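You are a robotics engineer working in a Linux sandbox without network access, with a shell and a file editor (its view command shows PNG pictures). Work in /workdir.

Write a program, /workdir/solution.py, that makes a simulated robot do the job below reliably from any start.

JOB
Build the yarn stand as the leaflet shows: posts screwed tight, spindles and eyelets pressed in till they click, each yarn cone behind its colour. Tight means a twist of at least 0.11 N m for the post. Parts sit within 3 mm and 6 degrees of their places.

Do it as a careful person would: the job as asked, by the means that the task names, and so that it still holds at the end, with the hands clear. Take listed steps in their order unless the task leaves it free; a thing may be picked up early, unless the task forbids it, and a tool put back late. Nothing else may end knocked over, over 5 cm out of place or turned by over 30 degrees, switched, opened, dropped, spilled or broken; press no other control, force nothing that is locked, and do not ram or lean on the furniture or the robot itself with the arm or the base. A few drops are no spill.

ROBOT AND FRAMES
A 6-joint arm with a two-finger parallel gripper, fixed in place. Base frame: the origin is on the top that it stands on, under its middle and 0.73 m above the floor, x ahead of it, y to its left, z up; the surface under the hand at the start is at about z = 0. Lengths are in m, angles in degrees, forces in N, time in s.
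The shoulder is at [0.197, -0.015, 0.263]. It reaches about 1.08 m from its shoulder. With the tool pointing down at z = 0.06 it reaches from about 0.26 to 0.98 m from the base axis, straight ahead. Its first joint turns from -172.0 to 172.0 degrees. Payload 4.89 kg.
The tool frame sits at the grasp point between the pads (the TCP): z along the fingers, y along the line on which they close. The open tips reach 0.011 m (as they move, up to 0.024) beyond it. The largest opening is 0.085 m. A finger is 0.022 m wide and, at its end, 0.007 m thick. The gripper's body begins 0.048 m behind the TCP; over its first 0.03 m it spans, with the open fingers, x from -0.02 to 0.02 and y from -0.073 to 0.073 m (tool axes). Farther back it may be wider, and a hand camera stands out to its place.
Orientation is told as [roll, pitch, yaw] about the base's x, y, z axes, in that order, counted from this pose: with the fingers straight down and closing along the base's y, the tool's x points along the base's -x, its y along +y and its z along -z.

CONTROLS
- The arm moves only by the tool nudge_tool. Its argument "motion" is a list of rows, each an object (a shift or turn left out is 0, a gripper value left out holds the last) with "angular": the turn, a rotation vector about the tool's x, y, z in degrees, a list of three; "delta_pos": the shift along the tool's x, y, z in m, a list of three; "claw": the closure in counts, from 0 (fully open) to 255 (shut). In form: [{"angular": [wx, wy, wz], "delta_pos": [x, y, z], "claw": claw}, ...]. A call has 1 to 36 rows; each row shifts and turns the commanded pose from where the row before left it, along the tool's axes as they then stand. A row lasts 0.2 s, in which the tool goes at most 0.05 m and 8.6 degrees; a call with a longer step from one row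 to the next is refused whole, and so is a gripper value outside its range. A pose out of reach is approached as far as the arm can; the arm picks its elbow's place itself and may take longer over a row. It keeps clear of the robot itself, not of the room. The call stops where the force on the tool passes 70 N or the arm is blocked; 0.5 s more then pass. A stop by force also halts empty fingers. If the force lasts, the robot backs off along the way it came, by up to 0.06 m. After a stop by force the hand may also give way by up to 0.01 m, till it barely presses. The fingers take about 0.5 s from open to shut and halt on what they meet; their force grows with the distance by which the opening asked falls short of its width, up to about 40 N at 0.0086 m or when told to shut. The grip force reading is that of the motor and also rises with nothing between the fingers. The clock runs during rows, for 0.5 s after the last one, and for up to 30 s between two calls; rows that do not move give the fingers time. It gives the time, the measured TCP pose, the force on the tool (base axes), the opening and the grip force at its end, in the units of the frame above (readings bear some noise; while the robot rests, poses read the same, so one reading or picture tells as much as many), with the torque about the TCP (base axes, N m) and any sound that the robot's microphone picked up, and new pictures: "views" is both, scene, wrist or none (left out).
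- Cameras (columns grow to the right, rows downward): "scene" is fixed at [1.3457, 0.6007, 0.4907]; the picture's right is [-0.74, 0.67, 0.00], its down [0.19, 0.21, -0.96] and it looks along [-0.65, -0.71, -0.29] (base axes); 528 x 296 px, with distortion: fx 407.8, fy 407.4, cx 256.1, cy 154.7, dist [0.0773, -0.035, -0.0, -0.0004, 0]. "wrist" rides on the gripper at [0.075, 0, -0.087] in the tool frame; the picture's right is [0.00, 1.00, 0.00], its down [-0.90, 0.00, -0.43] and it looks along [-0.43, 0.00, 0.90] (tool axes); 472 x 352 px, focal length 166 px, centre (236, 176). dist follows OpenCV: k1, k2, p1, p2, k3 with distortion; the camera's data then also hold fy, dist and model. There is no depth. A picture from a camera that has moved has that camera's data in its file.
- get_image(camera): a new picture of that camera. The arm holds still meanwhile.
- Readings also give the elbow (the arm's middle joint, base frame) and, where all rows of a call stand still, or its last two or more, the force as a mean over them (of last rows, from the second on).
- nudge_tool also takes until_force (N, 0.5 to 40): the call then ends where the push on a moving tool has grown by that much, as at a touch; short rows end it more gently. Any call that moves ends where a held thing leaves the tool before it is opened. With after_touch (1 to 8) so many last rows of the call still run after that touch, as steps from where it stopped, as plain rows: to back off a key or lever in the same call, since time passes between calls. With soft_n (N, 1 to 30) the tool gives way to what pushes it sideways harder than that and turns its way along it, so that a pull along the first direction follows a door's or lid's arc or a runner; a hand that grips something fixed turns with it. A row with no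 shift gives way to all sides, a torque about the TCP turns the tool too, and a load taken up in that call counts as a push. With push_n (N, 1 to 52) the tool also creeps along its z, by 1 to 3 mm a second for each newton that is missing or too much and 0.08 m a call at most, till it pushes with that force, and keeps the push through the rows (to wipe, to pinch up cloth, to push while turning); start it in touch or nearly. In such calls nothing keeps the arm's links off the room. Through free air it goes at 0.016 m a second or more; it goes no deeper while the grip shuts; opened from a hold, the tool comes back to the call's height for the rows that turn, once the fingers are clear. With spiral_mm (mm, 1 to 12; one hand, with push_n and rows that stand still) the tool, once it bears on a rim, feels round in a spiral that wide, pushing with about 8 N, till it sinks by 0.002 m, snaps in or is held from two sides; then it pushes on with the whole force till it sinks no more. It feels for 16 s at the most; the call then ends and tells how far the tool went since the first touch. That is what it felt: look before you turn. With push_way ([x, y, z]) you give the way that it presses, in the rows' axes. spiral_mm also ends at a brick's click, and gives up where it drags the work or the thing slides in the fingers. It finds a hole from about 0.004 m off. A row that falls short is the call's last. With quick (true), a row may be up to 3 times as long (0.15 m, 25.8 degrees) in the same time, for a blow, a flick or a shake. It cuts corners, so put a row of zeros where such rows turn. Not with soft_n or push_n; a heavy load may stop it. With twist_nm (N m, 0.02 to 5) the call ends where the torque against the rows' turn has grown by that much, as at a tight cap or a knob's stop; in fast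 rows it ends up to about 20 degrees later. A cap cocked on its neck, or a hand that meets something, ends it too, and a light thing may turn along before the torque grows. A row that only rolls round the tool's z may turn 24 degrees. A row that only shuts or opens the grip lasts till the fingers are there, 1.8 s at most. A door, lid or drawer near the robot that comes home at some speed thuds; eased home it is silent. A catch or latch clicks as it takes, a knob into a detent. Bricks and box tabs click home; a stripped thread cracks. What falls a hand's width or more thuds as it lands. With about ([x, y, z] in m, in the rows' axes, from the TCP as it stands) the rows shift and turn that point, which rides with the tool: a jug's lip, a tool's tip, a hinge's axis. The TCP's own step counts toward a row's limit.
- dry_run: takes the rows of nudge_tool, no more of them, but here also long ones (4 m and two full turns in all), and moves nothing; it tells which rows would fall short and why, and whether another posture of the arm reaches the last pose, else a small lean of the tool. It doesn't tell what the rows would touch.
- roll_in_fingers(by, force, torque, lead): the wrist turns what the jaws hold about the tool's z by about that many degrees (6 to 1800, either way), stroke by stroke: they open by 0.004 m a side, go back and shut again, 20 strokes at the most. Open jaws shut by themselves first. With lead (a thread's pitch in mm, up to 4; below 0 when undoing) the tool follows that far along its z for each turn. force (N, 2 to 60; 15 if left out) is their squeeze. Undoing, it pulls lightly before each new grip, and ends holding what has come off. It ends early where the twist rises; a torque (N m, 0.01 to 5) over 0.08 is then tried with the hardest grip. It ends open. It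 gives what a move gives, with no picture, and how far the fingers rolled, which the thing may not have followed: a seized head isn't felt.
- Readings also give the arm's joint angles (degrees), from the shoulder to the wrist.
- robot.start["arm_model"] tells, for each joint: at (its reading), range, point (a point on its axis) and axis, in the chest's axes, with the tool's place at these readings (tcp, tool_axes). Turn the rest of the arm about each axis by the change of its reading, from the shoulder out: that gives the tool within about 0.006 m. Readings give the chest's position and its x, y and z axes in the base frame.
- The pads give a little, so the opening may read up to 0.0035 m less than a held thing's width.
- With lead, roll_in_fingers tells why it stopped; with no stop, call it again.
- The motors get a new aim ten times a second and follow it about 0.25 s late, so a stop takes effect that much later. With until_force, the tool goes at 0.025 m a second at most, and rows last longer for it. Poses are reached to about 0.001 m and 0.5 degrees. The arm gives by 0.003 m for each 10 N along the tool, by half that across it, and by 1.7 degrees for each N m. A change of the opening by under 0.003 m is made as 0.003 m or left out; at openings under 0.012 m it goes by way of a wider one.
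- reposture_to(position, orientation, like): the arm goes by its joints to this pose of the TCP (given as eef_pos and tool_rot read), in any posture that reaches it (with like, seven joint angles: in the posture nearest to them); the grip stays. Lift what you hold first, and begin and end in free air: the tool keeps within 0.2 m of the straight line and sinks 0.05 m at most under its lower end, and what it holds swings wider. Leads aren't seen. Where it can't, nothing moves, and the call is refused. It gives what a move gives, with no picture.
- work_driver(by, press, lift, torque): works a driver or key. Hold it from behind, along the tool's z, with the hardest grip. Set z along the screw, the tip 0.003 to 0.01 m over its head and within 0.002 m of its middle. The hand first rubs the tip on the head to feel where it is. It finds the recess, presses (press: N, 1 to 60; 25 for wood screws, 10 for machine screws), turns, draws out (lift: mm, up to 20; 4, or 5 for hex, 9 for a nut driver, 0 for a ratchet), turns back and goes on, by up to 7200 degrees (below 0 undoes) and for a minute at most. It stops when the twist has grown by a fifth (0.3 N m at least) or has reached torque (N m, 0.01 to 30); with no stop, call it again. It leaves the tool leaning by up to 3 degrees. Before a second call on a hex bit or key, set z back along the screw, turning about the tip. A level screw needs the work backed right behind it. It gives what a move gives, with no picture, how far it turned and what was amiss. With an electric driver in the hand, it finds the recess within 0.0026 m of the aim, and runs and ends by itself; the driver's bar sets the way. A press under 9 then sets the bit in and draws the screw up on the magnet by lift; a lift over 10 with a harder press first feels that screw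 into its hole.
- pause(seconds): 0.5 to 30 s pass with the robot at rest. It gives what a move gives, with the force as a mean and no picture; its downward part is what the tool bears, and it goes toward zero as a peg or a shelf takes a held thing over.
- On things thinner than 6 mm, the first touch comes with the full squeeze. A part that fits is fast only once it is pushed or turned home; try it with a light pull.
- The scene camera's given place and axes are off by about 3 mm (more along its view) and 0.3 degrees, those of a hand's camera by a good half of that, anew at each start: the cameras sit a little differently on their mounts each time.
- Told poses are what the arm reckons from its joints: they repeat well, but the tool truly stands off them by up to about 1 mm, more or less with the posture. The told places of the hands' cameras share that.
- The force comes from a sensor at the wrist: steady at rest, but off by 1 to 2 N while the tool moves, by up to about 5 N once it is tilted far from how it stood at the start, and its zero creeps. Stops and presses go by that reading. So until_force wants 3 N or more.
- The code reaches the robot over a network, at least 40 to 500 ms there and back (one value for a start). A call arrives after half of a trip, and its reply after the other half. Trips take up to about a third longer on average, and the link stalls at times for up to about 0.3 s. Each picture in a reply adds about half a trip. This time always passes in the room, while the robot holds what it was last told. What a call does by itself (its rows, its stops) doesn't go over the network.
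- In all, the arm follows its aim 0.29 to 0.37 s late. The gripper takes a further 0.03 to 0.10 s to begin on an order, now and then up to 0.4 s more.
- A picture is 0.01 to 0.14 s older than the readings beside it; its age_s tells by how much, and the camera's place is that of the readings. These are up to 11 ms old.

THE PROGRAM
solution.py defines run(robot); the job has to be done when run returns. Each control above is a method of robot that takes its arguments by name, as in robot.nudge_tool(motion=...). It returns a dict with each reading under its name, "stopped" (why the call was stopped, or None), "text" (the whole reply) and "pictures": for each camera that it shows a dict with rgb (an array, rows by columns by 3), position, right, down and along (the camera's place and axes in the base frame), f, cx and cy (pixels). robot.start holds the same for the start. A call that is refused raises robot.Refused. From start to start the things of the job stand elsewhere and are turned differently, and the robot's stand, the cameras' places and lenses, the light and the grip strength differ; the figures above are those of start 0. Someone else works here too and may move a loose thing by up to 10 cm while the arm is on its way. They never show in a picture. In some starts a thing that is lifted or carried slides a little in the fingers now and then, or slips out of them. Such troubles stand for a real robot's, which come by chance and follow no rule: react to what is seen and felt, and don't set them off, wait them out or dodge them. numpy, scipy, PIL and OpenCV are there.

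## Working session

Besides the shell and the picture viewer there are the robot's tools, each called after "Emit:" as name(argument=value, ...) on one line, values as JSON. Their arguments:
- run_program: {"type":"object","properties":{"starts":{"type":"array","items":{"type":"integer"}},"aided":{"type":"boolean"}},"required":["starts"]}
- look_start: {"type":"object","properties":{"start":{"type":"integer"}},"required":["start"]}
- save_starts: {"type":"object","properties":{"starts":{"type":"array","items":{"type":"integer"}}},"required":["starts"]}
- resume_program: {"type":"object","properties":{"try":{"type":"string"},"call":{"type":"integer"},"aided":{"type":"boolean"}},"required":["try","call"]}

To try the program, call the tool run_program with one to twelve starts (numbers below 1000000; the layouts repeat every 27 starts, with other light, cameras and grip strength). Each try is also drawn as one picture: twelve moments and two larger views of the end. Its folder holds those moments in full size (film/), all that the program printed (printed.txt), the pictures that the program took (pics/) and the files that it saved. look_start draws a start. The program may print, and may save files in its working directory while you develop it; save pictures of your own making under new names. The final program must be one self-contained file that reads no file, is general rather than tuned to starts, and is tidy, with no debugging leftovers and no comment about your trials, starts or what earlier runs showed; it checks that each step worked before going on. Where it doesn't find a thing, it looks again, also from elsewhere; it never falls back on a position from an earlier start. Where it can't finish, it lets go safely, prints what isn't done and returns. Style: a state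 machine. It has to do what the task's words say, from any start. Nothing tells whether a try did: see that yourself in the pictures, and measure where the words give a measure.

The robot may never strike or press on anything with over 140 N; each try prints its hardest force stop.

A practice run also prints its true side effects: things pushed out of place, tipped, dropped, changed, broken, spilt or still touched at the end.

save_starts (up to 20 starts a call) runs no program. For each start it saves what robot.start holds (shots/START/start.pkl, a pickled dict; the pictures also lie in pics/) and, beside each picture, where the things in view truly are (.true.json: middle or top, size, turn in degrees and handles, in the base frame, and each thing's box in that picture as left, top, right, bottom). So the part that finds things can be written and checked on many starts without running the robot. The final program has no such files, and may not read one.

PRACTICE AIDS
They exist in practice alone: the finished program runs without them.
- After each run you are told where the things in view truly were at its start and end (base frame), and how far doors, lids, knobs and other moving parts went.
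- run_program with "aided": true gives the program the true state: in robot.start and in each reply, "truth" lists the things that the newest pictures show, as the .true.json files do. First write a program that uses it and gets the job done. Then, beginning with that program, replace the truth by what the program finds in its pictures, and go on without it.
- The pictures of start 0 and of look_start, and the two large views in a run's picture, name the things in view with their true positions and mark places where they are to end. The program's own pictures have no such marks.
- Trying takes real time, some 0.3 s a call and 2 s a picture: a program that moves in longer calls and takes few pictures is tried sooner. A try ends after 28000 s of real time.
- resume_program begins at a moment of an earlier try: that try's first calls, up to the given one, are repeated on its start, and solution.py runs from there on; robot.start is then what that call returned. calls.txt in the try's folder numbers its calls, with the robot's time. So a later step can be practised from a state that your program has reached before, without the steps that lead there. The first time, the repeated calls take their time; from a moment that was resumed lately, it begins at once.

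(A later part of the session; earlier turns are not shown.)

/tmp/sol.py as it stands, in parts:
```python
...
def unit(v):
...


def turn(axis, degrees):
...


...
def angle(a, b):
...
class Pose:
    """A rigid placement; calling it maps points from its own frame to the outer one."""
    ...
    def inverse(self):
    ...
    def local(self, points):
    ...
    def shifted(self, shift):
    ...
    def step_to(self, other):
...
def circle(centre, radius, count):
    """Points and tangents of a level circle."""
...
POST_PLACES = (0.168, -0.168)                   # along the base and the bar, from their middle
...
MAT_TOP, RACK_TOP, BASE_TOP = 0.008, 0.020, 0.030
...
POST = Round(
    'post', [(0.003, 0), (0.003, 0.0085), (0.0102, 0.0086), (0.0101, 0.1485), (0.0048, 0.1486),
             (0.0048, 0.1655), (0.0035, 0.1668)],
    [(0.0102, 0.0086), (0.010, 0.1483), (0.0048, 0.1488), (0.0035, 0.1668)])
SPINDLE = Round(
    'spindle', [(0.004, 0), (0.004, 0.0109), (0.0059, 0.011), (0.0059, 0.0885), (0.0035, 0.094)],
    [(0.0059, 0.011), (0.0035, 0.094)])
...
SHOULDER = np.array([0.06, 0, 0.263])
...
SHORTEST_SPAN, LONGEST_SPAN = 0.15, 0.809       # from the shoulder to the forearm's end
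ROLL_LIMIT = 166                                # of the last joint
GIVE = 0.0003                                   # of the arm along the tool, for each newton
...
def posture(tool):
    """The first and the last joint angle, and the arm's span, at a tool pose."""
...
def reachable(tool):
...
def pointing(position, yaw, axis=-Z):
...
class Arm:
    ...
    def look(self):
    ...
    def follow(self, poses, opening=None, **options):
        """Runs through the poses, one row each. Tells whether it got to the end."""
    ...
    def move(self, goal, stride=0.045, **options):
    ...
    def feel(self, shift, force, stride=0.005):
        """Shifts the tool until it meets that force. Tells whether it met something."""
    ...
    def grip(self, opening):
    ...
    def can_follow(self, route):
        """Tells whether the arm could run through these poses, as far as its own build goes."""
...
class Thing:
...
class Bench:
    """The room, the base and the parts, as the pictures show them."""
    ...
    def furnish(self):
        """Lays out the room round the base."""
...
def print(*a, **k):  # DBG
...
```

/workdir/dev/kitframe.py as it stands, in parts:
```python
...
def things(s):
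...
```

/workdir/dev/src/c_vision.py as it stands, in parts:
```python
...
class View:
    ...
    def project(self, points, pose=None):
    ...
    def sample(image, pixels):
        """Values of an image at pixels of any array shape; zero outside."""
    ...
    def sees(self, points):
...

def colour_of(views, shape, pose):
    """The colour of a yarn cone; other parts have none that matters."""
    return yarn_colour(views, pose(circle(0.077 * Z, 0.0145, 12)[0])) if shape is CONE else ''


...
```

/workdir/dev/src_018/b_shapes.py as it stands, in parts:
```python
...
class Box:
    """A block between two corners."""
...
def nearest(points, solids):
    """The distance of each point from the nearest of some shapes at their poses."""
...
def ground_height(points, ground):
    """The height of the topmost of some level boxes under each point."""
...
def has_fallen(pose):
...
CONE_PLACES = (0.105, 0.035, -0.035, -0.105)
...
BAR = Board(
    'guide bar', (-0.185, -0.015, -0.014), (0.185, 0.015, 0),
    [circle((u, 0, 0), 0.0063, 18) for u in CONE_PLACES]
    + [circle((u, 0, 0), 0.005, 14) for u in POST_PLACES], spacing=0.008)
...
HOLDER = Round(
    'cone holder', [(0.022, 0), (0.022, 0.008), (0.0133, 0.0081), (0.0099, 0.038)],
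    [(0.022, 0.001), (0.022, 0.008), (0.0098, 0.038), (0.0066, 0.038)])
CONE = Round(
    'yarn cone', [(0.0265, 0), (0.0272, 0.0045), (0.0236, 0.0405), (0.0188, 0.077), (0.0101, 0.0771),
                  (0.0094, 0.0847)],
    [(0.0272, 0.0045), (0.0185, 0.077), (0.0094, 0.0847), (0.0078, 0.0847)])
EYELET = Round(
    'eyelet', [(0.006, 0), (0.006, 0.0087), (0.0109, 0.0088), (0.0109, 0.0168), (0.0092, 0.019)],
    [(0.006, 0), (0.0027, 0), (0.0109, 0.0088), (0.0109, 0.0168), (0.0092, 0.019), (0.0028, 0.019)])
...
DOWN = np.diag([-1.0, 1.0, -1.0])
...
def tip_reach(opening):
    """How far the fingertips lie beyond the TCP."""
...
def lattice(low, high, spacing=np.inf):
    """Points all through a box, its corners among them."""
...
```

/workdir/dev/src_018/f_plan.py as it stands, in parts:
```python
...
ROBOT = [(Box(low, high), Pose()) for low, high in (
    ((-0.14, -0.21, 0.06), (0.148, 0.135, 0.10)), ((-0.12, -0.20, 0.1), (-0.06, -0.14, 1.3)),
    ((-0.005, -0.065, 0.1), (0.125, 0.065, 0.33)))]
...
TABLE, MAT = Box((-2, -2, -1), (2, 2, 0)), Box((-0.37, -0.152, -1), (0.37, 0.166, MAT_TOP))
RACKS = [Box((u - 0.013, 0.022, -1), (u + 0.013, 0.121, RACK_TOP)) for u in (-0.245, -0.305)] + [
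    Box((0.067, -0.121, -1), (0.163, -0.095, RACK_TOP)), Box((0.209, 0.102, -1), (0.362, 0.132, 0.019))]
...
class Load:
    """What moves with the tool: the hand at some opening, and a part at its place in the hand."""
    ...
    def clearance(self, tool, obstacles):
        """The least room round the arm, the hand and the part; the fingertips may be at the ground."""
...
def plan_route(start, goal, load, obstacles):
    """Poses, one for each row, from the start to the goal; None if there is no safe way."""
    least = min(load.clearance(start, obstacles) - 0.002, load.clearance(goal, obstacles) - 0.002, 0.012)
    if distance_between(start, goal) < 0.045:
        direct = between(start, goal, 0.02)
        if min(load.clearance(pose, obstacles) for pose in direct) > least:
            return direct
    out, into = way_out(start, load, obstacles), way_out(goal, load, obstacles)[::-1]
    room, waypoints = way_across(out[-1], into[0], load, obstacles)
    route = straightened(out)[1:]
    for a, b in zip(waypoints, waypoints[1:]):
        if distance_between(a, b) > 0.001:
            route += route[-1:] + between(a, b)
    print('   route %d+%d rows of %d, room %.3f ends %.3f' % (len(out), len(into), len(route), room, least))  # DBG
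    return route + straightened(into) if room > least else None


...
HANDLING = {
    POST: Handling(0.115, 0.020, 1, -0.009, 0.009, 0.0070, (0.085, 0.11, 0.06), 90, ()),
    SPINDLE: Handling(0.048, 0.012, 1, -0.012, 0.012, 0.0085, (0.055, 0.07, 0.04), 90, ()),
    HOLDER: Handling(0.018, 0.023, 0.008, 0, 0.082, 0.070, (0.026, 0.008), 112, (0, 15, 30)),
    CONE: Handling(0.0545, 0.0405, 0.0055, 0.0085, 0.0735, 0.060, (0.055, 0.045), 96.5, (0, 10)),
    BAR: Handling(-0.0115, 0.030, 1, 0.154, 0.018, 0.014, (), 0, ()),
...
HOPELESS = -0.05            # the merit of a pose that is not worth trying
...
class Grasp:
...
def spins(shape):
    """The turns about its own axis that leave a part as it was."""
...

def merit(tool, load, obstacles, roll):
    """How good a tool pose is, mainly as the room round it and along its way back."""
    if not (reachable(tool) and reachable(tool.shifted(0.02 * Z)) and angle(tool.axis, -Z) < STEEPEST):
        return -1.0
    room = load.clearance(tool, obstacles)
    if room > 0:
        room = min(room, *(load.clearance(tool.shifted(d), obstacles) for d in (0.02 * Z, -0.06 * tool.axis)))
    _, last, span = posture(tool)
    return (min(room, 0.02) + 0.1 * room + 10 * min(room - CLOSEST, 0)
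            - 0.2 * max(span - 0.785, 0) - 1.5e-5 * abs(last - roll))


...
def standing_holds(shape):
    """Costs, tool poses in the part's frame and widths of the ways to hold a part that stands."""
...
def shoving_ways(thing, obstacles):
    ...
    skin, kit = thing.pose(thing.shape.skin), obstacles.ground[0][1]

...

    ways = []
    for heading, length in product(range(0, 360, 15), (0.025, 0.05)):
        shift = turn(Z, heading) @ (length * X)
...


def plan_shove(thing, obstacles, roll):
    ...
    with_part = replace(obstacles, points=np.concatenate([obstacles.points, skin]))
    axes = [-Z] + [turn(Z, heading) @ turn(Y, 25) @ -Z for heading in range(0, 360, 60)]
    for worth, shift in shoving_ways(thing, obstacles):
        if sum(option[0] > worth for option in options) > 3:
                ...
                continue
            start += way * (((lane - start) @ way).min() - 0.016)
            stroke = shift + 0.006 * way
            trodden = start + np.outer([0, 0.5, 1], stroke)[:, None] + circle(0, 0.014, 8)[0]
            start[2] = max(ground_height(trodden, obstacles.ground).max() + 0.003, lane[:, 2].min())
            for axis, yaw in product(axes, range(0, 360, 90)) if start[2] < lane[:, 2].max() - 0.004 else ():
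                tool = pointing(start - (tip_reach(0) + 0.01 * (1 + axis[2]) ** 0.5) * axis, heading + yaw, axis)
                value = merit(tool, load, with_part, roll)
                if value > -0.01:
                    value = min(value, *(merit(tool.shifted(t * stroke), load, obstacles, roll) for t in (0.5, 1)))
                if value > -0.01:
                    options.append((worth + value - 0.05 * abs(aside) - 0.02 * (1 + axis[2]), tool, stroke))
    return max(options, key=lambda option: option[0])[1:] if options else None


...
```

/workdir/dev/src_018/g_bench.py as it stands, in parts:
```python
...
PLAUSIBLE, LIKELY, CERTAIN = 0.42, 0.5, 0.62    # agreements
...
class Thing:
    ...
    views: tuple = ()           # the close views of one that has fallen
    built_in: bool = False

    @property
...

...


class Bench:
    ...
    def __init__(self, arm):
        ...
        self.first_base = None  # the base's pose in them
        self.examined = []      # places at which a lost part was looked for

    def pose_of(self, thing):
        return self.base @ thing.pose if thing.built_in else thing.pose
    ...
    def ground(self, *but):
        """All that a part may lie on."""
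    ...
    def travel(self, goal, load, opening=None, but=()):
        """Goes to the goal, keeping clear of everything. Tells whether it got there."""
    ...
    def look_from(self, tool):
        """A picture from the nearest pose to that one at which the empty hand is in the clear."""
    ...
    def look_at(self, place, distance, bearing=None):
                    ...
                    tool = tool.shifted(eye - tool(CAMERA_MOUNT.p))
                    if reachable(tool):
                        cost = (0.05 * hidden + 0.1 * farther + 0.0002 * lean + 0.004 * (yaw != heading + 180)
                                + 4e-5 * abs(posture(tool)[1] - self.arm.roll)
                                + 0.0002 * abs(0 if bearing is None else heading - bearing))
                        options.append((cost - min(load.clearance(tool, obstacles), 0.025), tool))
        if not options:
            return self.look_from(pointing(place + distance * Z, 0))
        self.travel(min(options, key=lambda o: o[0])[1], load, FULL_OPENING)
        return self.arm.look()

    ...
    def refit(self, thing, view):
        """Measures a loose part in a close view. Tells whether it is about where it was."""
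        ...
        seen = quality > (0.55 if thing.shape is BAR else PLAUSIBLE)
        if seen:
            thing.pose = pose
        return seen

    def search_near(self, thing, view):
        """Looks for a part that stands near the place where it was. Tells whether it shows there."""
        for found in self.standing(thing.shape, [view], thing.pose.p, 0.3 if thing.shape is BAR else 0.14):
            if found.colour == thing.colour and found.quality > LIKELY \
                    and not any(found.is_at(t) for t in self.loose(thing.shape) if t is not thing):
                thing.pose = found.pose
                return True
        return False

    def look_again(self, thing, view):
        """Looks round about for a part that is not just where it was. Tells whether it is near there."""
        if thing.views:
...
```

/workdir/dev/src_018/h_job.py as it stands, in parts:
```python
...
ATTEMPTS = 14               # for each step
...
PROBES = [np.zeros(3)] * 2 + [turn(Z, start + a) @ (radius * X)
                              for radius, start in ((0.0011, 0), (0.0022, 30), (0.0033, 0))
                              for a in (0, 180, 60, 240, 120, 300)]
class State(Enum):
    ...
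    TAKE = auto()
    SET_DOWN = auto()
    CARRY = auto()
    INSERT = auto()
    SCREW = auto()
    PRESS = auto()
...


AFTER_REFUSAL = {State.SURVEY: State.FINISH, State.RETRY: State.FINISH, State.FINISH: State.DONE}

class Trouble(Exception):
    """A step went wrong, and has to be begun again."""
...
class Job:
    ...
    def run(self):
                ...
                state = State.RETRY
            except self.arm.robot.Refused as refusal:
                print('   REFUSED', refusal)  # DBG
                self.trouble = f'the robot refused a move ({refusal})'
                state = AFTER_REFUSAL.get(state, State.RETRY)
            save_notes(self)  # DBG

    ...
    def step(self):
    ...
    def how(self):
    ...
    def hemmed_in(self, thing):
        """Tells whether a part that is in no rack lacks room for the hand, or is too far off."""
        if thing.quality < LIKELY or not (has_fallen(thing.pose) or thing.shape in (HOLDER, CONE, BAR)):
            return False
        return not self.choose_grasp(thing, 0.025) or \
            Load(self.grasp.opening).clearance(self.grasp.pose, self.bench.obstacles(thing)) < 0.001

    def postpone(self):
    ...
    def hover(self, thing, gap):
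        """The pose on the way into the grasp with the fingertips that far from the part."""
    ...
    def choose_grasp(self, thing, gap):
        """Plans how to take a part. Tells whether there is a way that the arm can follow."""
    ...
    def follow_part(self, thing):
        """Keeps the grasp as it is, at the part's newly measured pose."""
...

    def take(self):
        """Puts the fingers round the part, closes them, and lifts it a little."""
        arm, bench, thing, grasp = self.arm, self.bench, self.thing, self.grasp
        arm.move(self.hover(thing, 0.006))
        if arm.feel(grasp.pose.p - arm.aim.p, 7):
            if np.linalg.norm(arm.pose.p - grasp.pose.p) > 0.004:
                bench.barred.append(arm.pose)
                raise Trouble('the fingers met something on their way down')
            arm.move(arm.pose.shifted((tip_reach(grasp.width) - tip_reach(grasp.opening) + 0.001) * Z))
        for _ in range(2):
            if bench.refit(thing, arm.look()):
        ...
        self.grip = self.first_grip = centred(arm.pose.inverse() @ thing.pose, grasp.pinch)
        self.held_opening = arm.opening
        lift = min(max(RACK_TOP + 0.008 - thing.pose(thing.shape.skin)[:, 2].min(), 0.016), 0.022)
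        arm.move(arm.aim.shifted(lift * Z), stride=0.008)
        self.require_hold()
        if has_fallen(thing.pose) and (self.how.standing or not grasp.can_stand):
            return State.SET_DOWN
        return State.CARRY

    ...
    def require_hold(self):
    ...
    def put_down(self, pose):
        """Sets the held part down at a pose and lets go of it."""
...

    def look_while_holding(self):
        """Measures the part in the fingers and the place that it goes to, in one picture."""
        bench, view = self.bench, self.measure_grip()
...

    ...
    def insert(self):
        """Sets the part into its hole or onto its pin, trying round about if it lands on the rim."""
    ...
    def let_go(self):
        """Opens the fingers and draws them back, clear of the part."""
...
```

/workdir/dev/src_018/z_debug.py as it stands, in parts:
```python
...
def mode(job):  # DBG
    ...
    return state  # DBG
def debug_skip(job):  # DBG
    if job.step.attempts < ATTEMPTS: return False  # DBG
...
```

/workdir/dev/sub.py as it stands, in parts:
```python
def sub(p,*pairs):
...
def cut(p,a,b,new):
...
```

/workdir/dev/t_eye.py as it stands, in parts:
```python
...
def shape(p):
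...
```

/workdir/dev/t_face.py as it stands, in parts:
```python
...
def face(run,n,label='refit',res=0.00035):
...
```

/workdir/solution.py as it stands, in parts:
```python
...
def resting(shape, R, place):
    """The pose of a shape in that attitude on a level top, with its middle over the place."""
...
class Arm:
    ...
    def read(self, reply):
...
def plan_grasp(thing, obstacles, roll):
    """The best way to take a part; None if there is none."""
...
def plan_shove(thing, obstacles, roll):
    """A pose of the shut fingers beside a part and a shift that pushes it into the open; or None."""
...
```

```bash
cd /workdir; python - <<'E'
import sys; sys.path.insert(0,'dev')
from sub import *
# ---- plan
sub('f_plan.py',
("""    least = min(load.clearance(start, obstacles) - 0.002, load.clearance(goal, obstacles) - 0.002, 0.012)
""","""    at_start, at_goal = load.clearance(start, obstacles), load.clearance(goal, obstacles)
    if at_goal < -0.003:
        print('   goal in collision %.3f' % at_goal)  # DBG
        return None
    least = min(at_start - 0.002, at_goal - 0.002, 0.012)
"""),
('''def merit(tool, load, obstacles, roll):
    """How good a tool pose is, mainly as the room round it and along its way back."""
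''','''def room_for(tool, load, obstacles):
    """The least room round a tool pose and along its way back."""
    room = load.clearance(tool, obstacles)
    if room > 0:
        room = min(room, *(load.clearance(tool.shifted(d), obstacles) for d in (0.02 * Z, -0.06 * tool.axis)))
    return room


def merit(tool, load, obstacles, roll):
    """How good a tool pose is, mainly as the room that it has."""
'''),
("""        return -1.0
    room = load.clearance(tool, obstacles)
    if room > 0:
        room = min(room, *(load.clearance(tool.shifted(d), obstacles) for d in (0.02 * Z, -0.06 * tool.axis)))
    _, last, span = posture(tool)
""","""        return -1.0
    room, (_, last, span) = room_for(tool, load, obstacles), posture(tool)
"""),
("product(range(0, 360, 15), (0.025, 0.05))","product(range(0, 360, 15), (0.025, 0.05))"),
("""    axes = [-Z] + [turn(Z, heading) @ turn(Y, 25) @ -Z for heading in range(0, 360, 60)]
""","""    outward = np.degrees(np.arctan2(*(thing.middle - SHOULDER)[1::-1]))
    leans = [(0, 0), (0, 40), (0, 55)] + [(heading, 25) for heading in range(0, 360, 60)]
    axes = [turn(Z, outward + heading) @ turn(Y, -lean) @ -Z for heading, lean in leans]
    lowest = skin[:, 2].max() - 0.009 if thing.shape is BAR and has_fallen(thing.pose) else 0
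"""),
("""            start += way * (((lane - start) @ way).min() - 0.016)
            stroke = shift + 0.006 * way
            trodden = start + np.outer([0, 0.5, 1], stroke)[:, None] + circle(0, 0.014, 8)[0]
            start[2] = max(ground_height(trodden, obstacles.ground).max() + 0.003, lane[:, 2].min())
            for axis, yaw in product(axes, range(0, 360, 90)) if start[2] < lane[:, 2].max() - 0.004 else ():
                tool = pointing(start - (tip_reach(0) + 0.01 * (1 + axis[2]) ** 0.5) * axis, heading + yaw, axis)
""","""            start += way * (((lane - start) @ way).min() - 0.016)
            trodden = start + np.outer([0, 0.6, 1.2], shift)[:, None] + circle(0, 0.014, 8)[0]
            start[2] = max(ground_height(trodden, obstacles.ground).max() + 0.003, lane[:, 2].min(), lowest)
            overhang = lane[:, 2].max() - start[2]
            for axis, yaw in product(axes, range(0, 360, 90)) if overhang > 0.004 else ():
                # Fingers that lean back over the part start farther off.
                run_up = 0.6 * overhang * max(axis @ way / axis[2], 0)
                stroke = shift + (0.006 + 0.6 * run_up) * way
                tips = start - run_up * way + 0.011 * np.hypot(*axis[:2]) * Z
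                tool = pointing(tips - tip_reach(0) * axis, heading + yaw, axis)
"""))
open('dev/src/f_plan.py','a').write('''

def turning_over():
    """Tool poses, in the frame of the lying bar, that turn it over by one end.

    The first lot raise it till it hangs. The second lay it down on its other face: with its foot on the
    table it then pivots between the fingers. The foot always trails the hand, so it never digs in.
    """
    end, length, thickness = 0.163, 0.348, BAR.high[2] - BAR.low[2]
    pivot = Pose((0.005, 0, 0.006 - tip_reach(HANDLING[BAR].width)))

    def tool(along, height, tilt):
        return Pose((end - along, 0, height - thickness), turn(Y, tilt) @ DOWN) @ pivot

    up, down = np.radians(np.arange(0, 91, 5)), np.radians(np.arange(4, 85, 4))
    return ([tool(0, length * np.sin(a) + 0.01 * np.cos(a) + 0.002 * (a > 0), 40 - np.degrees(a)) for a in up],
            [tool(1.3 * length * np.sin(a), length * np.cos(a), min(np.degrees(a) - 50, 0)) for a in down])


RAISING, LAYING = turning_over()


def plan_laying_out(grip, opening, obstacles, roll):
    """A pose on the bare table in which the held bar has room to be turned over; or None."""
    kit, load, options = obstacles.ground[0][1], Load(opening), []
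    lane = lattice((-0.32, -0.025, 0), (0.2, 0.025, 0), 0.025)
    for u, v, heading, half in product(np.arange(-0.3, 0.31, 0.06), (0.21, 0.26, 0.31), (0, 12, -12, 22, -22), (0, 180)):
        pose = kit @ Pose((u, v, -BAR.low[2]), turn(Z, heading + half))
        tools = [pose @ tool for tool in (RAISING + LAYING)[::3]] + [pose @ RAISING[0].shifted(0.04 * (X + Z))]
        rolls = [posture(tool)[1] for tool in tools[:-1]]
        if (all(map(reachable, tools)) and np.abs(np.diff(rolls)).max() < 90
                and kit.local(pose(lane))[:, 1].max() < TABLE_FRONT
                and ground_height(pose(lane), obstacles.ground).max() < 0.001):
            room = min(cdist(pose(lane), obstacles.points).min(), nearest(pose(lane), ROBOT).min(),
                       *(load.clearance(tool, obstacles) for tool in tools))
            spans = np.array([posture(tool)[2] for tool in tools])
            worth = room - 0.2 * max(spans.max() - 0.75, 0.25 - spans.min(), 0) - 1e-4 * abs(heading)
            options += [(worth + merit(pose @ spin @ grip.inverse(), load, obstacles, roll), pose @ spin, pose)
                        for spin in spins(BAR) if room > 0.01]
    worth, held, pose = max(options, key=lambda option: option[0], default=(HOPELESS, None, None))
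    print('   lay out worth %.4f of %d' % (worth, len(options)))  # DBG
    return (held, pose) if worth > HOPELESS else None
''')
sub('f_plan.py',("RACKS = [Box(","TABLE_FRONT = 0.41\nRACKS = [Box("))
# ---- vision
sub('c_vision.py',("""def colour_of(views""",'''def rim_shades(view, bar):
    """How light the far wall of each hole of the bar is, against the wood beyond it, where it shows aslant."""
    shades = []
    for hole in bar(np.outer(CONE_PLACES, X)):
        ray = hole - view.pose.p
        side = unit(np.cross(bar.axis, ray))
        points = (hole + np.outer([0.004, 0.0085], np.cross(side, bar.axis))[:, None]
                  + np.outer([-0.0015, 0, 0.0015], side))
        if 32 < angle(-ray, bar.axis) < 58 and np.linalg.norm(ray) < 0.24 and view.sees(points).all():
            wall, wood = view.sample(view.rgb[..., 0], view.project(points)).mean(axis=1) + 10
            shades.append(wall / wood)
    return tuple(shades)


def colour_of(views'''))
# ---- bench
sub('g_bench.py',
("""    built_in: bool = False
""","""    shades: tuple = ()          # in the holes of the bar
    misses: int = 0             # how often the fingers did not get round it
    built_in: bool = False
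"""),
("""        self.examined = []      # places at which a lost part was looked for
""","""        self.examined = []      # places at which a lost part was looked for
        self.first_shades = ()  # in the holes of the bar as it was laid out
"""),
("""                    if reachable(tool):
                        cost =""","""                    room = load.clearance(tool, obstacles) if reachable(tool) else 0
                    if room > 0.008:
                        cost ="""),
("cost - min(load.clearance(tool, obstacles), 0.025), tool","cost - min(room, 0.025), tool"),
("""        if not options:
            return self.look_from(pointing(place + distance * Z, 0))
""","""        if not options:
            away = unit((self.base.p - place) * [1, 1, 0])
            return self.look_from(pointing(place + distance * (Z + away), np.degrees(np.arctan2(*away[1::-1]))))
"""),
("""        if seen:
            thing.pose = pose
        return seen
""","""        if seen:
            thing.pose = pose
            thing.shades += rim_shades(view, pose) if thing.shape is BAR else ()
        return seen

    def is_racked(self, thing):
        return not has_fallen(thing.pose) and ground_height(thing.pose.p, self.floor) > thing.pose.p[2] + 0.004

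    def is_upturned(self, bar):
        \"\"\"Tells whether the bar lies face down: from below, its holes don't look as dark as they did at first.\"\"\"
        self.first_shades = self.first_shades or bar.shades
        print('   shades', np.array(bar.shades), np.array(self.first_shades))  # DBG
        if debug_upturned(self): return True  # DBG
        return bool(bar.shades) and np.mean(bar.shades) > 0.37 + 0.45 * np.mean(self.first_shades)
"""))
# ---- job
sub('h_job.py',
("    SET_DOWN = auto()\n","    SET_DOWN = auto()\n    LAY_OUT = auto()\n    TURN_OVER = auto()\n"),
("AFTER_REFUSAL = ","AFTER_ERROR = "),
("""            except self.arm.robot.Refused as refusal:
                print('   REFUSED', refusal)  # DBG
                self.trouble = f'the robot refused a move ({refusal})'
                state = AFTER_REFUSAL.get(state, State.RETRY)
""","""            except (self.arm.robot.Refused, ValueError, IndexError, cv2.error) as error:
                print('   ERROR', __import__('traceback').format_exc())  # DBG
                self.trouble = f'a move or a measurement failed ({error})'
                state = AFTER_ERROR.get(state, State.RETRY)
"""),
("""        if thing.quality < LIKELY or not (has_fallen(thing.pose) or thing.shape in (HOLDER, CONE, BAR)):
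            return False
        return not self.choose_grasp(thing, 0.025) or \\
            Load(self.grasp.opening).clearance(self.grasp.pose, self.bench.obstacles(thing)) < 0.001
""","""        if thing.quality < LIKELY or self.bench.is_racked(thing):
            return False
        if thing.misses > 1 or not self.choose_grasp(thing, 0.025):
            return True
        room = room_for(self.grasp.pose, Load(self.grasp.opening), self.bench.obstacles(thing))
        return room < (0.004 if thing.shape is EYELET else 0.001)
"""),
('''    def take(self):
        """Puts the fingers round the part, closes them, and lifts it a little."""
''','''    def seize(self):
        """Puts the fingers round the part and closes them."""
'''),
("""            if np.linalg.norm(arm.pose.p - grasp.pose.p) > 0.004:
                bench.barred.append(arm.pose)
                raise Trouble('the fingers met something on their way down')
            arm.move(arm.pose.shifted((tip_reach(grasp.width) - tip_reach(grasp.opening) + 0.001) * Z))
""","""            clear = arm.pose.shifted((tip_reach(grasp.width) - tip_reach(grasp.opening) + 0.001) * Z)
            if np.linalg.norm(clear.p - grasp.pose.p) > np.clip(0.16 * thing.shape.height, 0.0035, 0.006):
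                bench.barred.append(arm.pose)
                thing.misses += 1
                raise Trouble('the fingers met something on their way down')
            arm.move(clear)
"""),
("""        self.held_opening = arm.opening
        lift =""",'''        self.held_opening = arm.opening

    def take(self):
        """Takes the part and lifts it a little."""
        arm, thing = self.arm, self.thing
        self.seize()
        lift ='''),
("""        if has_fallen(thing.pose) and (self.how.standing or not grasp.can_stand):
""","""        if thing.shape is BAR and self.step.attempts < ATTEMPTS - 4 and self.bench.is_upturned(thing):
            return State.LAY_OUT
        if has_fallen(thing.pose) and (self.how.standing or not self.grasp.can_stand):
"""),
("""    def look_while_holding(self):
""",'''    def lay_out(self):
        """Lays the bar that is face down on the bare table, where it can be turned over."""
        bench, bar = self.bench, self.thing
        obstacles = bench.obstacles(bar)
        for _ in range(4):
            plan = plan_laying_out(self.grip, self.grasp.opening, obstacles, self.arm.roll)
            if plan is None:
                break
            held, pose = plan
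            if self.arm.can_follow([pose @ tool for tool in RAISING + LAYING]):
                self.put_down(held)
            if self.grip is None:
                self.grasp = Grasp(pose, RAISING[0], self.how.width, self.how.width + 0.02)
                self.follow_part(bar)
                return State.TURN_OVER
            obstacles.barred.append(pose @ RAISING[0])
        raise Trouble('there is no room to turn the guide bar over')

    def turn_over(self):
        """Raises the bar by one end till it hangs, and lays it down on its other face."""
        arm, bar, grasp = self.arm, self.thing, self.grasp
        if self.bench.refit(bar, arm.look()):
            self.follow_part(bar)
        if not self.bench.travel(self.hover(bar, 0.025), Load(grasp.opening), grasp.opening):
            raise Trouble('the end of the guide bar is out of reach')
        self.seize()
        arm.follow([grasp.part @ tool for tool in RAISING[1:]])
        self.require_hold()
        print('   raised', arm.force, arm.torque, arm.opening, arm.look().number)  # DBG
        arm.feel(-0.012 * Z, 4, stride=0.002)
        frame = grasp.part.shifted((arm.aim.p - grasp.part(RAISING[-1].p)) * Z)
        print('   foot', (frame.p - grasp.part.p) * 1000, arm.force)  # DBG
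        for first in range(0, len(LAYING), 3):
            arm.follow([frame @ tool for tool in LAYING[first:first + 3]])
            self.require_hold()
            print('   laying', arm.force, arm.torque, arm.opening)  # DBG
            frame = frame.shifted(GIVE * max(arm.force[2] - 6, 0) * Z)
        arm.feel((0.002 - self.load().lowest(arm.aim, part=False)) * Z, 5, stride=0.003)
        print('   laid', arm.force, arm.torque, arm.opening, arm.pose.p * 1000, arm.look().number)  # DBG
        self.grip = LAYING[-1].inverse() @ Pose(LAYING[-1].p * X - RAISING[0].p * X * -1)
        self.let_go()
        bar.shades = ()
        self.step.attempts += 1
        return State.FIND

    def look_while_holding(self):
'''))
E
sed -n 1,78p dev/src/b_shapes.py | sed -n 40,78p; grep -n "def fit_resting" -A22 dev/src/d_search.py
```

```text
                continue
            for side in (bearing + np.arccos(cosine), bearing - np.arccos(cosine)):
                out = np.array([np.cos(side), np.sin(side), 0])
                spacing = max(0.003, self.height / 28)
                pieces.append(line(r0 * out + h0 * Z, r1 * out + h1 * Z, spacing))
        points, tangents = joined(pieces)
        shows = ~self.blocks(points, eye)
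        return points[shows], tangents[shows]


class Box:
    """A block between two corners."""

    def __init__(self, low, high):
        self.low, self.high = np.array(low), np.array(high)

    def distance(self, points):
        return box_distance(points, self.low, self.high)

    def blocks(self, points, eye):
        return box_blocks(points, eye, self.low + 0.0005, self.high - 0.0005)


class Board(Box):
    """A flat box with marks on its top face, which lies at z = 0."""

    def __init__(self, name, low, high, marks=(), spacing=0.012):
        super().__init__(low, high)
        self.name, self.middle = name, (self.low + self.high) / 2
        _, self.radius, self.height = (self.high - self.low) * [1, 0.5, 1]
        self.lines = joined(rectangle(low, high, 0, spacing) + list(marks)
                            + rectangle(low, high, low[2], 1.5 * spacing))
        self.skin = np.concatenate([joined(rectangle(low, high, z, 0.007))[0] for z in (low[2], 0)])

    def edges(self, eye):
        shows = ~self.blocks(self.lines[0], eye)
        return self.lines[0][shows], self.lines[1][shows]


122:def fit_resting(views, shape, pose, others=()):
123-    """Fits a loose part. The bar and the holders may lie aslant on the edge of the mat."""
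124-    if shape not in ASLANT:
125-        return fit(views, shape, pose, (0.003, 0.003, 0.0003, 0, 0, 0), others, (4, 3, 2, 1.5))
126-    spread, pivot, starts = ASLANT[shape]
127-    best = fit(views, shape, pose, spread, others, pivot=pivot)
128-    for start in starts:
129-        if 0.25 < best[1] < 0.75:
130-            best = max(best, fit(views, shape, pose, spread, others, pivot=pivot, start=start),
131-                       key=lambda f: f[1])
132-    if angle(best[0].axis, Z) < 10:
133-        level = Pose(best[0].p, swing(best[0].axis, Z) @ best[0].R)
134-        level = fit(views, shape, level, spread[:3] + (0, 0, spread[5]), others, (2, 1.5, 1.5))
135-        if level[1] > best[1] - 0.04:
136-            return level
137-    return best
138-
139-
140-def fit_in_hand(view, shape, grip, pinch):
141-    """Fits a held part as it was held, as having slid down, and as having swung in the fingers.
142-
143-    Gives its pose in the tool's frame, the agreement, and whether it has moved.
144-    """
```

```bash
cd /workdir; python - <<'E'
import sys; sys.path.insert(0,'dev')
from sub import *
sub('h_job.py',
("        arm.feel((0.002 - self.load().lowest(arm.aim, part=False)) * Z, 5, stride=0.003)\n","        arm.feel(-0.045 * Z, 5, stride=0.003)\n"),
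("        self.grip = LAYING[-1].inverse() @ Pose(LAYING[-1].p * X - RAISING[0].p * X * -1)\n","        self.grip = arm.pose.inverse() @ grasp.part @ TURNED\n"))
sub('f_plan.py',
("""    return ([tool(0,""","""    travel = 1.3 * length * np.sin(down)
    return ([tool(0,"""),
("""            [tool(1.3 * length * np.sin(a), length * np.cos(a), min(np.degrees(a) - 50, 0)) for a in down])
""","""            [tool(x, length * np.cos(a), min(np.degrees(a) - 50, 0)) for a, x in zip(down, travel)],
            Pose((2 * end - travel[-1]) * X))
"""),
("RAISING, LAYING = ","RAISING, LAYING, TURNED = "),
("that turn it over by one end.\n","that turn it over by one end; and its pose after that.\n"))
sub('z_debug.py',("def debug_skip(job):","""UP = []  # DBG
def debug_upturned(bench):  # DBG
    if 'u' in mode(bench) and not UP:  # DBG
        UP.append(1); return True  # DBG
def debug_skip(job):"""))
E
cat dev/kitframe.py | head -20; cat > dev/t_flip.py <<'E'
from lib import *
import kitframe
class A: pass
def bench_for(s):
    o,yaw=kitframe.frame(s)[:2]
    b=Bench(A()); b.base=Pose(np.r_[o[:2],BASE_TOP],turn(Z,yaw))@Pose(0.005*X); b.furnish()
    for sh,us in((POST,POST_PLACES),(SPINDLE,CONE_PLACES),(CONE,CONE_PLACES)):
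        b.things+=[Thing(sh,Pose((u,0,HANDLING[sh].seat)),built_in=True) for u in us]
    b.things+=[Thing(EYELET,b.floor[0][1]@Pose((u,.117,.01))) for u in(.225,.265,.305,.345)]
    return b
if __name__=='__main__':
  seen=set()
  for s in range(27):
    b=bench_for(s); key=tuple(np.round(b.base.p,2))+(round(b.base.R[0,0],1),round(b.base.R[1,0],1))
    if key in seen: continue
    seen.add(key)
    t=time.time(); grip=next(standing_holds(BAR))[1].inverse()
    plan=plan_laying_out(grip,0.05,b.obstacles(),0)
    if plan is None: print(s,key,None); continue
    pose=plan[1]; P=np.array([posture(pose@t) for t in RAISING+LAYING])
    print(s,np.array(key),b.floor[0][1].local(pose.p),pose.R[:2,0],'roll',P[:,1].min().round(),P[:,1].max().round(),'span',P[:,2].min().round(2),P[:,2].max().round(2),'%.1fs'%(time.time()-t))
  steps=np.array([a.step_to(b) for a,b in zip(RAISING+LAYING,(RAISING+LAYING)[1:])])
  print(np.linalg.norm(steps[:,:3],axis=1).max(),np.degrees(np.linalg.norm(steps[:,3:],axis=1)).max(),[round(Load(.03).lowest(t)+.014,4) for t in (RAISING[0],RAISING[1],LAYING[-1])],TURNED.p)
E
cd dev; python t_flip.py
```

```text
import json,glob,numpy as np
def things(s):
    out=[]
    for f in sorted(glob.glob(f'/workdir/shots/{s}/pics/*.true.json')):
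        d=json.load(open(f)); L=[v for v in d.values() if isinstance(v,list) and v and isinstance(v[0],dict)]
        for t in (L[0] if L else []):
            if not any(t['name']==o['name'] and np.allclose(t['centre'],o['centre'],atol=.002) for o in out): out.append(t)
    return out
def frame(s):
    T=things(s); posts=[t for t in T if t['name']=='post']
    yaw=np.radians(posts[0]['yaw']+180); R=np.array([[np.cos(yaw),-np.sin(yaw)],[np.sin(yaw),np.cos(yaw)]])
    P=sorted([np.array(t['centre'][:2]) for t in posts],key=lambda p:(p@R)[0])
    o=P[-1]-R@[0.155,-0.108]
    return o,R,T
if __name__=='__main__':
  for s in range(27):
    try: o,R,T=frame(s)
    except Exception as e: print(s,'?',e); continue
    k=lambda t:tuple(((np.array(t['centre'][:2])-o)@R).round(3).tolist())
    print(s,o.round(3),round(np.degrees(np.arctan2(R[1,0],R[0,0]))),'rob',((np.array([0.06,0])-o)@R).round(2),'H',[(*k(t),t['tilt']) if t['tilt'] else k(t) for t in T if t['name']=='cone holder'],'B',[(*k(t),round((t['yaw']-np.degrees(np.arctan2(R[1,0],R[0,0]))+90)%180-90),t['tilt']) for t in T if t['name']=='guide bar'])Traceback (most recent call last):
  File "/workdir/dev/t_flip.py", line 14, in <module>
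    b=bench_for(s); key=tuple(np.round(b.base.p,2))+(round(b.base.R[0,0],1),round(b.base.R[1,0],1))
  File "/workdir/dev/t_flip.py", line 6, in bench_for
    b=Bench(A()); b.base=Pose(np.r_[o[:2],BASE_TOP],turn(Z,yaw))@Pose(0.005*X); b.furnish()
                                                    ~~~~^^^^^^^
  File "/tmp/sol.py", line 30, in turn
    return Rotation.from_rotvec(np.asarray(axis, float) * degrees, degrees=True).as_matrix()
                                ~~~~~~~~~~~~~~~~~~~~~~~~^~~~~~~~~
ValueError: operands could not be broadcast together with shapes (3,) (2,2) 
```

```bash
cd /workdir/dev; sed -i 's/o,yaw=kitframe.frame(s)\[:2\]/o,R=kitframe.frame(s)[:2]; yaw=np.degrees(np.arctan2(R[1,0],R[0,0]))/; s/^  for s in range(27):/  for s in range(27):\n    try: kitframe.frame(s)\n    except Exception: continue/' t_flip.py; python t_flip.py
```

```text
0 [ 0.54 -0.33  0.03  1.    0.  ] [0.06  0.31  0.014] [0.9272 0.3746] roll -74.0 -19.0 span 0.17 0.76 0.5s
1 (np.float64(0.64), np.float64(-0.28), np.float64(0.03), np.float64(1.0), np.float64(0.0)) None
2 [ 0.59 -0.33  0.03  1.    0.  ] [0.    0.31  0.014] [0.9272 0.3746] roll -76.0 -19.0 span 0.16 0.75 0.5s
3 (np.float64(0.64), np.float64(-0.33), np.float64(0.03), np.float64(1.0), np.float64(-0.0)) None
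4 [ 0.54 -0.44  0.03  0.7  -0.7 ] [-0.12   0.26   0.014] [-0.5446  0.8387] roll -163.0 -135.0 span 0.31 0.73 1.1s
7 (np.float64(0.59), np.float64(-0.28), np.float64(0.03), np.float64(1.0), np.float64(-0.0)) None
9 (np.float64(0.54), np.float64(-0.28), np.float64(0.03), np.float64(1.0), np.float64(0.0)) None
17 [0.58 0.11 0.03 0.7  0.7 ] [0.18  0.26  0.014] [-0.5446 -0.8387] roll 134.0 163.0 span 0.23 0.81 0.5s
23 [ 0.49 -0.33  0.03  1.    0.  ] [0.18  0.26  0.014] [-0.9781 -0.2079] roll 125.0 160.0 span 0.22 0.79 0.5s
0.032926125729112896 5.000000000000007 [np.float64(0.0015), np.float64(0.0339), np.float64(0.0304)] [-0.1239 -0.     -0.    ]
```

```bash
cd /workdir; python - <<'E'
import sys; sys.path.insert(0,'dev')
from sub import *
cut('f_plan.py','def turning_over():',None,'''def turning_over():
    """Tool poses, in the frame of the lying bar, that turn it over on the spot, holding it by one end.

    The first lot raise it till it hangs. The second lay it down on its other face: with its foot on the
    table it then pivots between the fingers. The foot always trails the hand, so it never digs in.
    """
    end, overshoot, length = 0.163, 0.12, 0.348
    pivot = Pose((0.005, 0, 0.006 - tip_reach(HANDLING[BAR].width)))

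    def tool(along, height, tilt):
        return Pose((along, 0, height - BAR.height), turn(Y, tilt) @ DOWN) @ pivot

    raising = [tool(end + overshoot * np.sin(a) ** 2, length * np.sin(a) + 0.01 * np.cos(a) + 0.002 * (a > 0),
                    40 - np.degrees(a)) for a in np.radians(np.arange(0, 91, 5))]
    laying = [tool(end + overshoot - (2 * end + overshoot) * np.sin(a), length * np.cos(a),
                   min(np.degrees(a) - 50, 0)) for a in np.radians(np.arange(4, 85, 4))]
    return raising, laying


RAISING, LAYING = turning_over()


def plan_laying_out(grip, opening, obstacles, roll):
    """Where on the bare table the held bar has room to be turned over; or None.

    Gives its pose as it is held, and the same with its x towards the end by which it is to be raised.
    """
    kit, load, options = obstacles.ground[0][1], Load(opening), []
    lane = lattice((-0.2, -0.025, 0), (0.305, 0.025, 0), 0.025)
    path = [RAISING[0].shifted(0.04 * (X + Z))] + RAISING[::3] + LAYING[2::3]
    for u, v, heading in product(np.arange(-0.3, 0.31, 0.05), np.arange(0.2, 0.36, 0.03), range(0, 360, 9)):
        pose = kit @ Pose((u, v, BAR.height), turn(Z, heading))
        if kit.local(pose(lane))[:, 1].max() > TABLE_FRONT or ground_height(pose(lane), obstacles.ground).any():
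            continue
        _, rolls, spans = np.array([posture(pose @ tool) for tool in path]).T
        spare = min(LONGEST_SPAN - spans.max(), spans.min() - SHORTEST_SPAN, 0.002 * (ROLL_LIMIT - abs(rolls).max()))
        if spare > 0 and abs(np.diff(rolls)).max() < 90:
            room = min(cdist(pose(lane), obstacles.points).min(), nearest(pose(lane), ROBOT).min(),
                       *(load.clearance(pose @ tool, obstacles) for tool in path))
            options += [(room + 0.2 * min(spare, 0.1) + merit(held @ grip.inverse(), load, obstacles, roll), held, pose)
                        for held in (pose @ spin for spin in spins(BAR)) if room > 0.01]
    worth, *poses = max(options, key=lambda option: option[0], default=(HOPELESS,))
    print('   lay out worth %.4f of %d' % (worth, len(options)))  # DBG
    return poses if worth > HOPELESS else None
''')
sub('h_job.py',(" @ grasp.part @ TURNED\n"," @ grasp.part\n"))
E
cd dev; sed -i 's/,TURNED.p)/)/' t_flip.py; sed -i 's/^from lib import \*/from lib import *\nimport lib; lib.VERBOSE=True/' t_flip.py; python t_flip.py
```

```text
   lay out worth 0.0729 of 102
0 [ 0.54 -0.33  0.03  1.    0.  ] [-0.     0.26   0.014] [0.9511 0.309 ] roll -61.0 -20.0 span 0.22 0.7 1.7s
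   lay out worth 0.0719 of 84
1 [ 0.64 -0.28  0.03  1.    0.  ] [-0.1    0.32   0.014] [ 0.9511 -0.309 ] roll 3.0 10.0 span 0.21 0.7 1.4s
   lay out worth 0.0729 of 102
2 [ 0.59 -0.33  0.03  1.    0.  ] [-0.05   0.26   0.014] [0.9511 0.309 ] roll -61.0 -20.0 span 0.22 0.7 1.6s
   lay out worth 0.0729 of 102
3 [ 0.64 -0.33  0.03  1.   -0.  ] [-0.1    0.26   0.014] [0.9511 0.309 ] roll -61.0 -20.0 span 0.22 0.7 1.6s
   lay out worth 0.0795 of 252
4 [ 0.54 -0.44  0.03  0.7  -0.7 ] [-0.3    0.32   0.014] [ 0.7071 -0.7071] roll 13.0 43.0 span 0.27 0.67 2.9s
   lay out worth 0.0719 of 84
7 [ 0.59 -0.28  0.03  1.   -0.  ] [-0.05   0.32   0.014] [ 0.9511 -0.309 ] roll 3.0 10.0 span 0.21 0.7 1.5s
   lay out worth 0.0719 of 84
9 [ 0.54 -0.28  0.03  1.    0.  ] [-0.     0.32   0.014] [ 0.9511 -0.309 ] roll 3.0 10.0 span 0.21 0.7 1.5s
   lay out worth 0.0687 of 98
17 [0.58 0.11 0.03 0.7  0.7 ] [0.05  0.32  0.014] [0.891 0.454] roll 3.0 10.0 span 0.23 0.72 1.6s
   lay out worth 0.0729 of 102
23 [ 0.49 -0.33  0.03  1.    0.  ] [0.05  0.26  0.014] [0.9511 0.309 ] roll -61.0 -20.0 span 0.22 0.7 1.6s
0.03289725144902957 5.000000000000007 [np.float64(0.0015), np.float64(0.0339), np.float64(0.0304)]
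```

```bash
cd /workdir; python - <<'E'
import glob,re
for f in sorted(glob.glob('/workdir/runs/01[678]_start*/log.txt')):
    part=None; out=[]; cur=None
    for l in open(f):
        m=re.match(r' *([\d.]+) ([A-Z_]+) (.*)',l)
        if m:
            if m[2]=='FIND': part=[w for w in ('post','spindle','holder','cone','bar','eyelet') if w in m[3]][0]
            if m[2]=='INSERT': cur=[part,[]]; out.append(cur)
        m=re.match(r' *probe \[(.*?)\] height (-?[\d.]+) miss \[(.*?)\]',l)
        if m and cur: cur[1].append((m[1],float(m[2]),[float(x) for x in m[3].split()]))
    for p,h in out:
        if p=='eyelet' and len(h)>2: print(f.split('/')[-2],len(h),' '.join('%.1f(%.1f,%.1f)'%(z,*ms) for o,z,ms in h[1::2][:9]),'| %.1f'%h[-1][1],h[-1][2])
E
```

```text
016_start0 4 7.6(-0.3,0.3) 1.4(-0.5,0.2) | 1.4 [-0.49, 0.18]
016_start17 9 8.8(-0.3,0.4) 8.2(-0.4,-0.2) 8.7(-1.3,0.5) 8.8(0.4,0.2) | 1.0 [-0.95, -1.53]
016_start20 4 7.5(0.0,-0.1) 1.9(-0.4,-0.2) | 1.9 [-0.41, -0.16]
016_start20 9 7.7(-0.8,-0.4) 7.5(-0.2,0.0) 7.6(-0.9,-0.1) 9.0(0.9,0.8) | 1.2 [-1.08, -0.9]
016_start20 10 8.0(-0.6,-0.1) 8.7(-0.6,0.3) 8.1(-1.5,-0.1) 9.7(1.4,-0.0) 2.1(-0.8,-1.0) | 2.1 [-0.77, -1.02]
016_start25 10 7.1(-0.5,-0.1) 7.7(-0.6,0.5) 7.1(-1.1,0.1) 8.9(1.1,-0.2) 1.1(-0.5,-0.9) | 1.1 [-0.53, -0.94]
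016_start25 4 7.8(-0.3,0.3) 1.2(-0.3,-0.1) | 1.2 [-0.35, -0.13]
016_start4 4 8.2(-0.0,-0.2) 0.4(0.2,0.2) | 0.4 [0.2, 0.23]
016_start4 7 7.5(-0.1,0.3) 8.0(-0.1,0.6) 8.6(-0.9,0.1) | 0.3 [0.75, 0.42]
016_start9 9 8.1(-0.4,0.1) 8.1(-0.6,-0.3) 9.0(-0.6,0.5) 9.7(1.2,-0.3) | 2.0 [-0.08, -1.44]
016_start9 40 8.6(-0.4,0.3) 8.9(-0.5,0.5) 9.1(-0.5,0.4) 9.6(1.2,0.5) 8.5(-1.2,-0.9) 9.7(0.3,1.8) 9.8(0.8,0.0) 9.6(-0.8,1.7) 8.3(-1.5,-0.8) | 9.9 [-1.32, 3.63]
016_start9 10 8.8(-0.3,-0.2) 9.7(0.6,0.8) 8.8(-1.2,0.2) 9.0(0.5,-0.1) 1.9(-0.7,-0.8) | 1.9 [-0.73, -0.82]
017_start12 12 9.6(-0.1,-0.2) 9.4(0.8,-0.3) 9.4(-1.2,-0.4) 9.5(1.4,-0.1) 9.6(-0.9,-0.3) 1.5(0.3,1.6) | 1.5 [0.29, 1.63]
017_start17 3 7.6(-0.3,0.4) | 1.7 [-0.03, 0.03]
017_start17 8 6.9(-0.0,0.1) 7.5(-0.5,0.1) 8.2(-1.2,0.5) 0.8(1.0,-0.1) | 0.8 [1.04, -0.08]
017_start23 7 9.6(-0.3,0.0) 10.1(-0.3,0.5) 10.9(-1.1,-0.2) | 3.1 [0.74, -0.07]
018_start11 3 8.5(-0.9,0.1) | 1.7 [0.14, 0.56]
018_start22 40 7.2(-0.3,0.0) 7.4(-0.5,-0.4) 7.5(-1.4,0.1) 7.9(-0.7,0.4) 7.4(-1.2,-0.1) 7.7(-0.7,1.1) 8.9(1.4,-0.8) 7.9(-0.9,0.5) 7.8(-2.1,-0.1) | 9.1 [-1.44, 3.18]
```

```bash
cd /workdir; python - <<'E'
import sys,re; sys.path.insert(0,'dev')
from sub import *
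sub('h_job.py',("((0.0011, 0), (0.0022, 30), (0.0033, 0))","((0.0011, 0), (0.0019, 30), (0.0022, 0), (0.0032, 30))"))
p='dev/src/z_debug.py'; s=open(p).read()
s=re.sub(r"MODES = .*","MODES = {**{s: 'pbue' for s in (0, 1, 4, 17)}, **{s: 'pBe' for s in (9, 22, 23)}, **{s: 'psHCbE' for s in (3, 5, 13, 16, 24)}}  # DBG",s); open(p,'w').write(s)
E
python dev/build.py; python - <<'E'
import ast,sys,builtins
src=open('/workdir/solution.py').read(); tree=ast.parse(src)
import symtable
def walk(t,top):
    for s in t.get_symbols():
        if s.is_global() and s.is_referenced() and s.get_name() not in top and not hasattr(builtins,s.get_name()): print('undefined',s.get_name(),'in',t.get_name())
    for c in t.get_children(): walk(c,top)
t=symtable.symtable(src,'s','exec'); top={s.get_name() for s in t.get_symbols() if s.is_assigned() or s.is_imported() or s.is_namespace()}
walk(t,top)
E
cd dev; cat > t_misc.py <<'E'
from t_flip import *
b=bench_for(1)
for name,t in (('cone',Thing(CONE,resting(CONE,turn(Z,90)@turn(Y,96.5),np.array([1.02,-.33,0])))),('cone',Thing(CONE,resting(CONE,turn(Z,70)@turn(Y,96.5),np.array([1.05,-.25,0])))),
   ('eye',Thing(EYELET,b.base@Pose((.135,.031,0)))),('bar',Thing(BAR,b.floor[0][1]@Pose((0,.12,.023),turn(X,90))))):
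    t0=time.time(); b.things.append(t); g=plan_grasp(t,b.obstacles(t),0); p=plan_shove(t,b.obstacles(t),0)
    print(name,b.is_racked(t),g and (g.value,room_for(g.pose,Load(g.opening),b.obstacles(t))),p and (p[0].p+tip_reach(0)*p[0].axis-t.middle,p[0].axis,p[1]),'%.1f'%(time.time()-t0)); b.things.pop()
print([b.is_racked(t) for t in b.things if t.shape is EYELET])
E
python t_misc.py
```

```text
cone False None None 1.0
cone False None None 1.1
eye False (np.float64(-0.004661109071533042), np.float64(0.00462198354395136)) None 4.2
bar False None (array([ 0.0068, -0.0255,  0.006 ]), array([ 0.,  0., -1.]), array([-0.008 ,  0.0299,  0.    ])) 1.6
[np.True_, np.True_, np.True_, np.True_]
```

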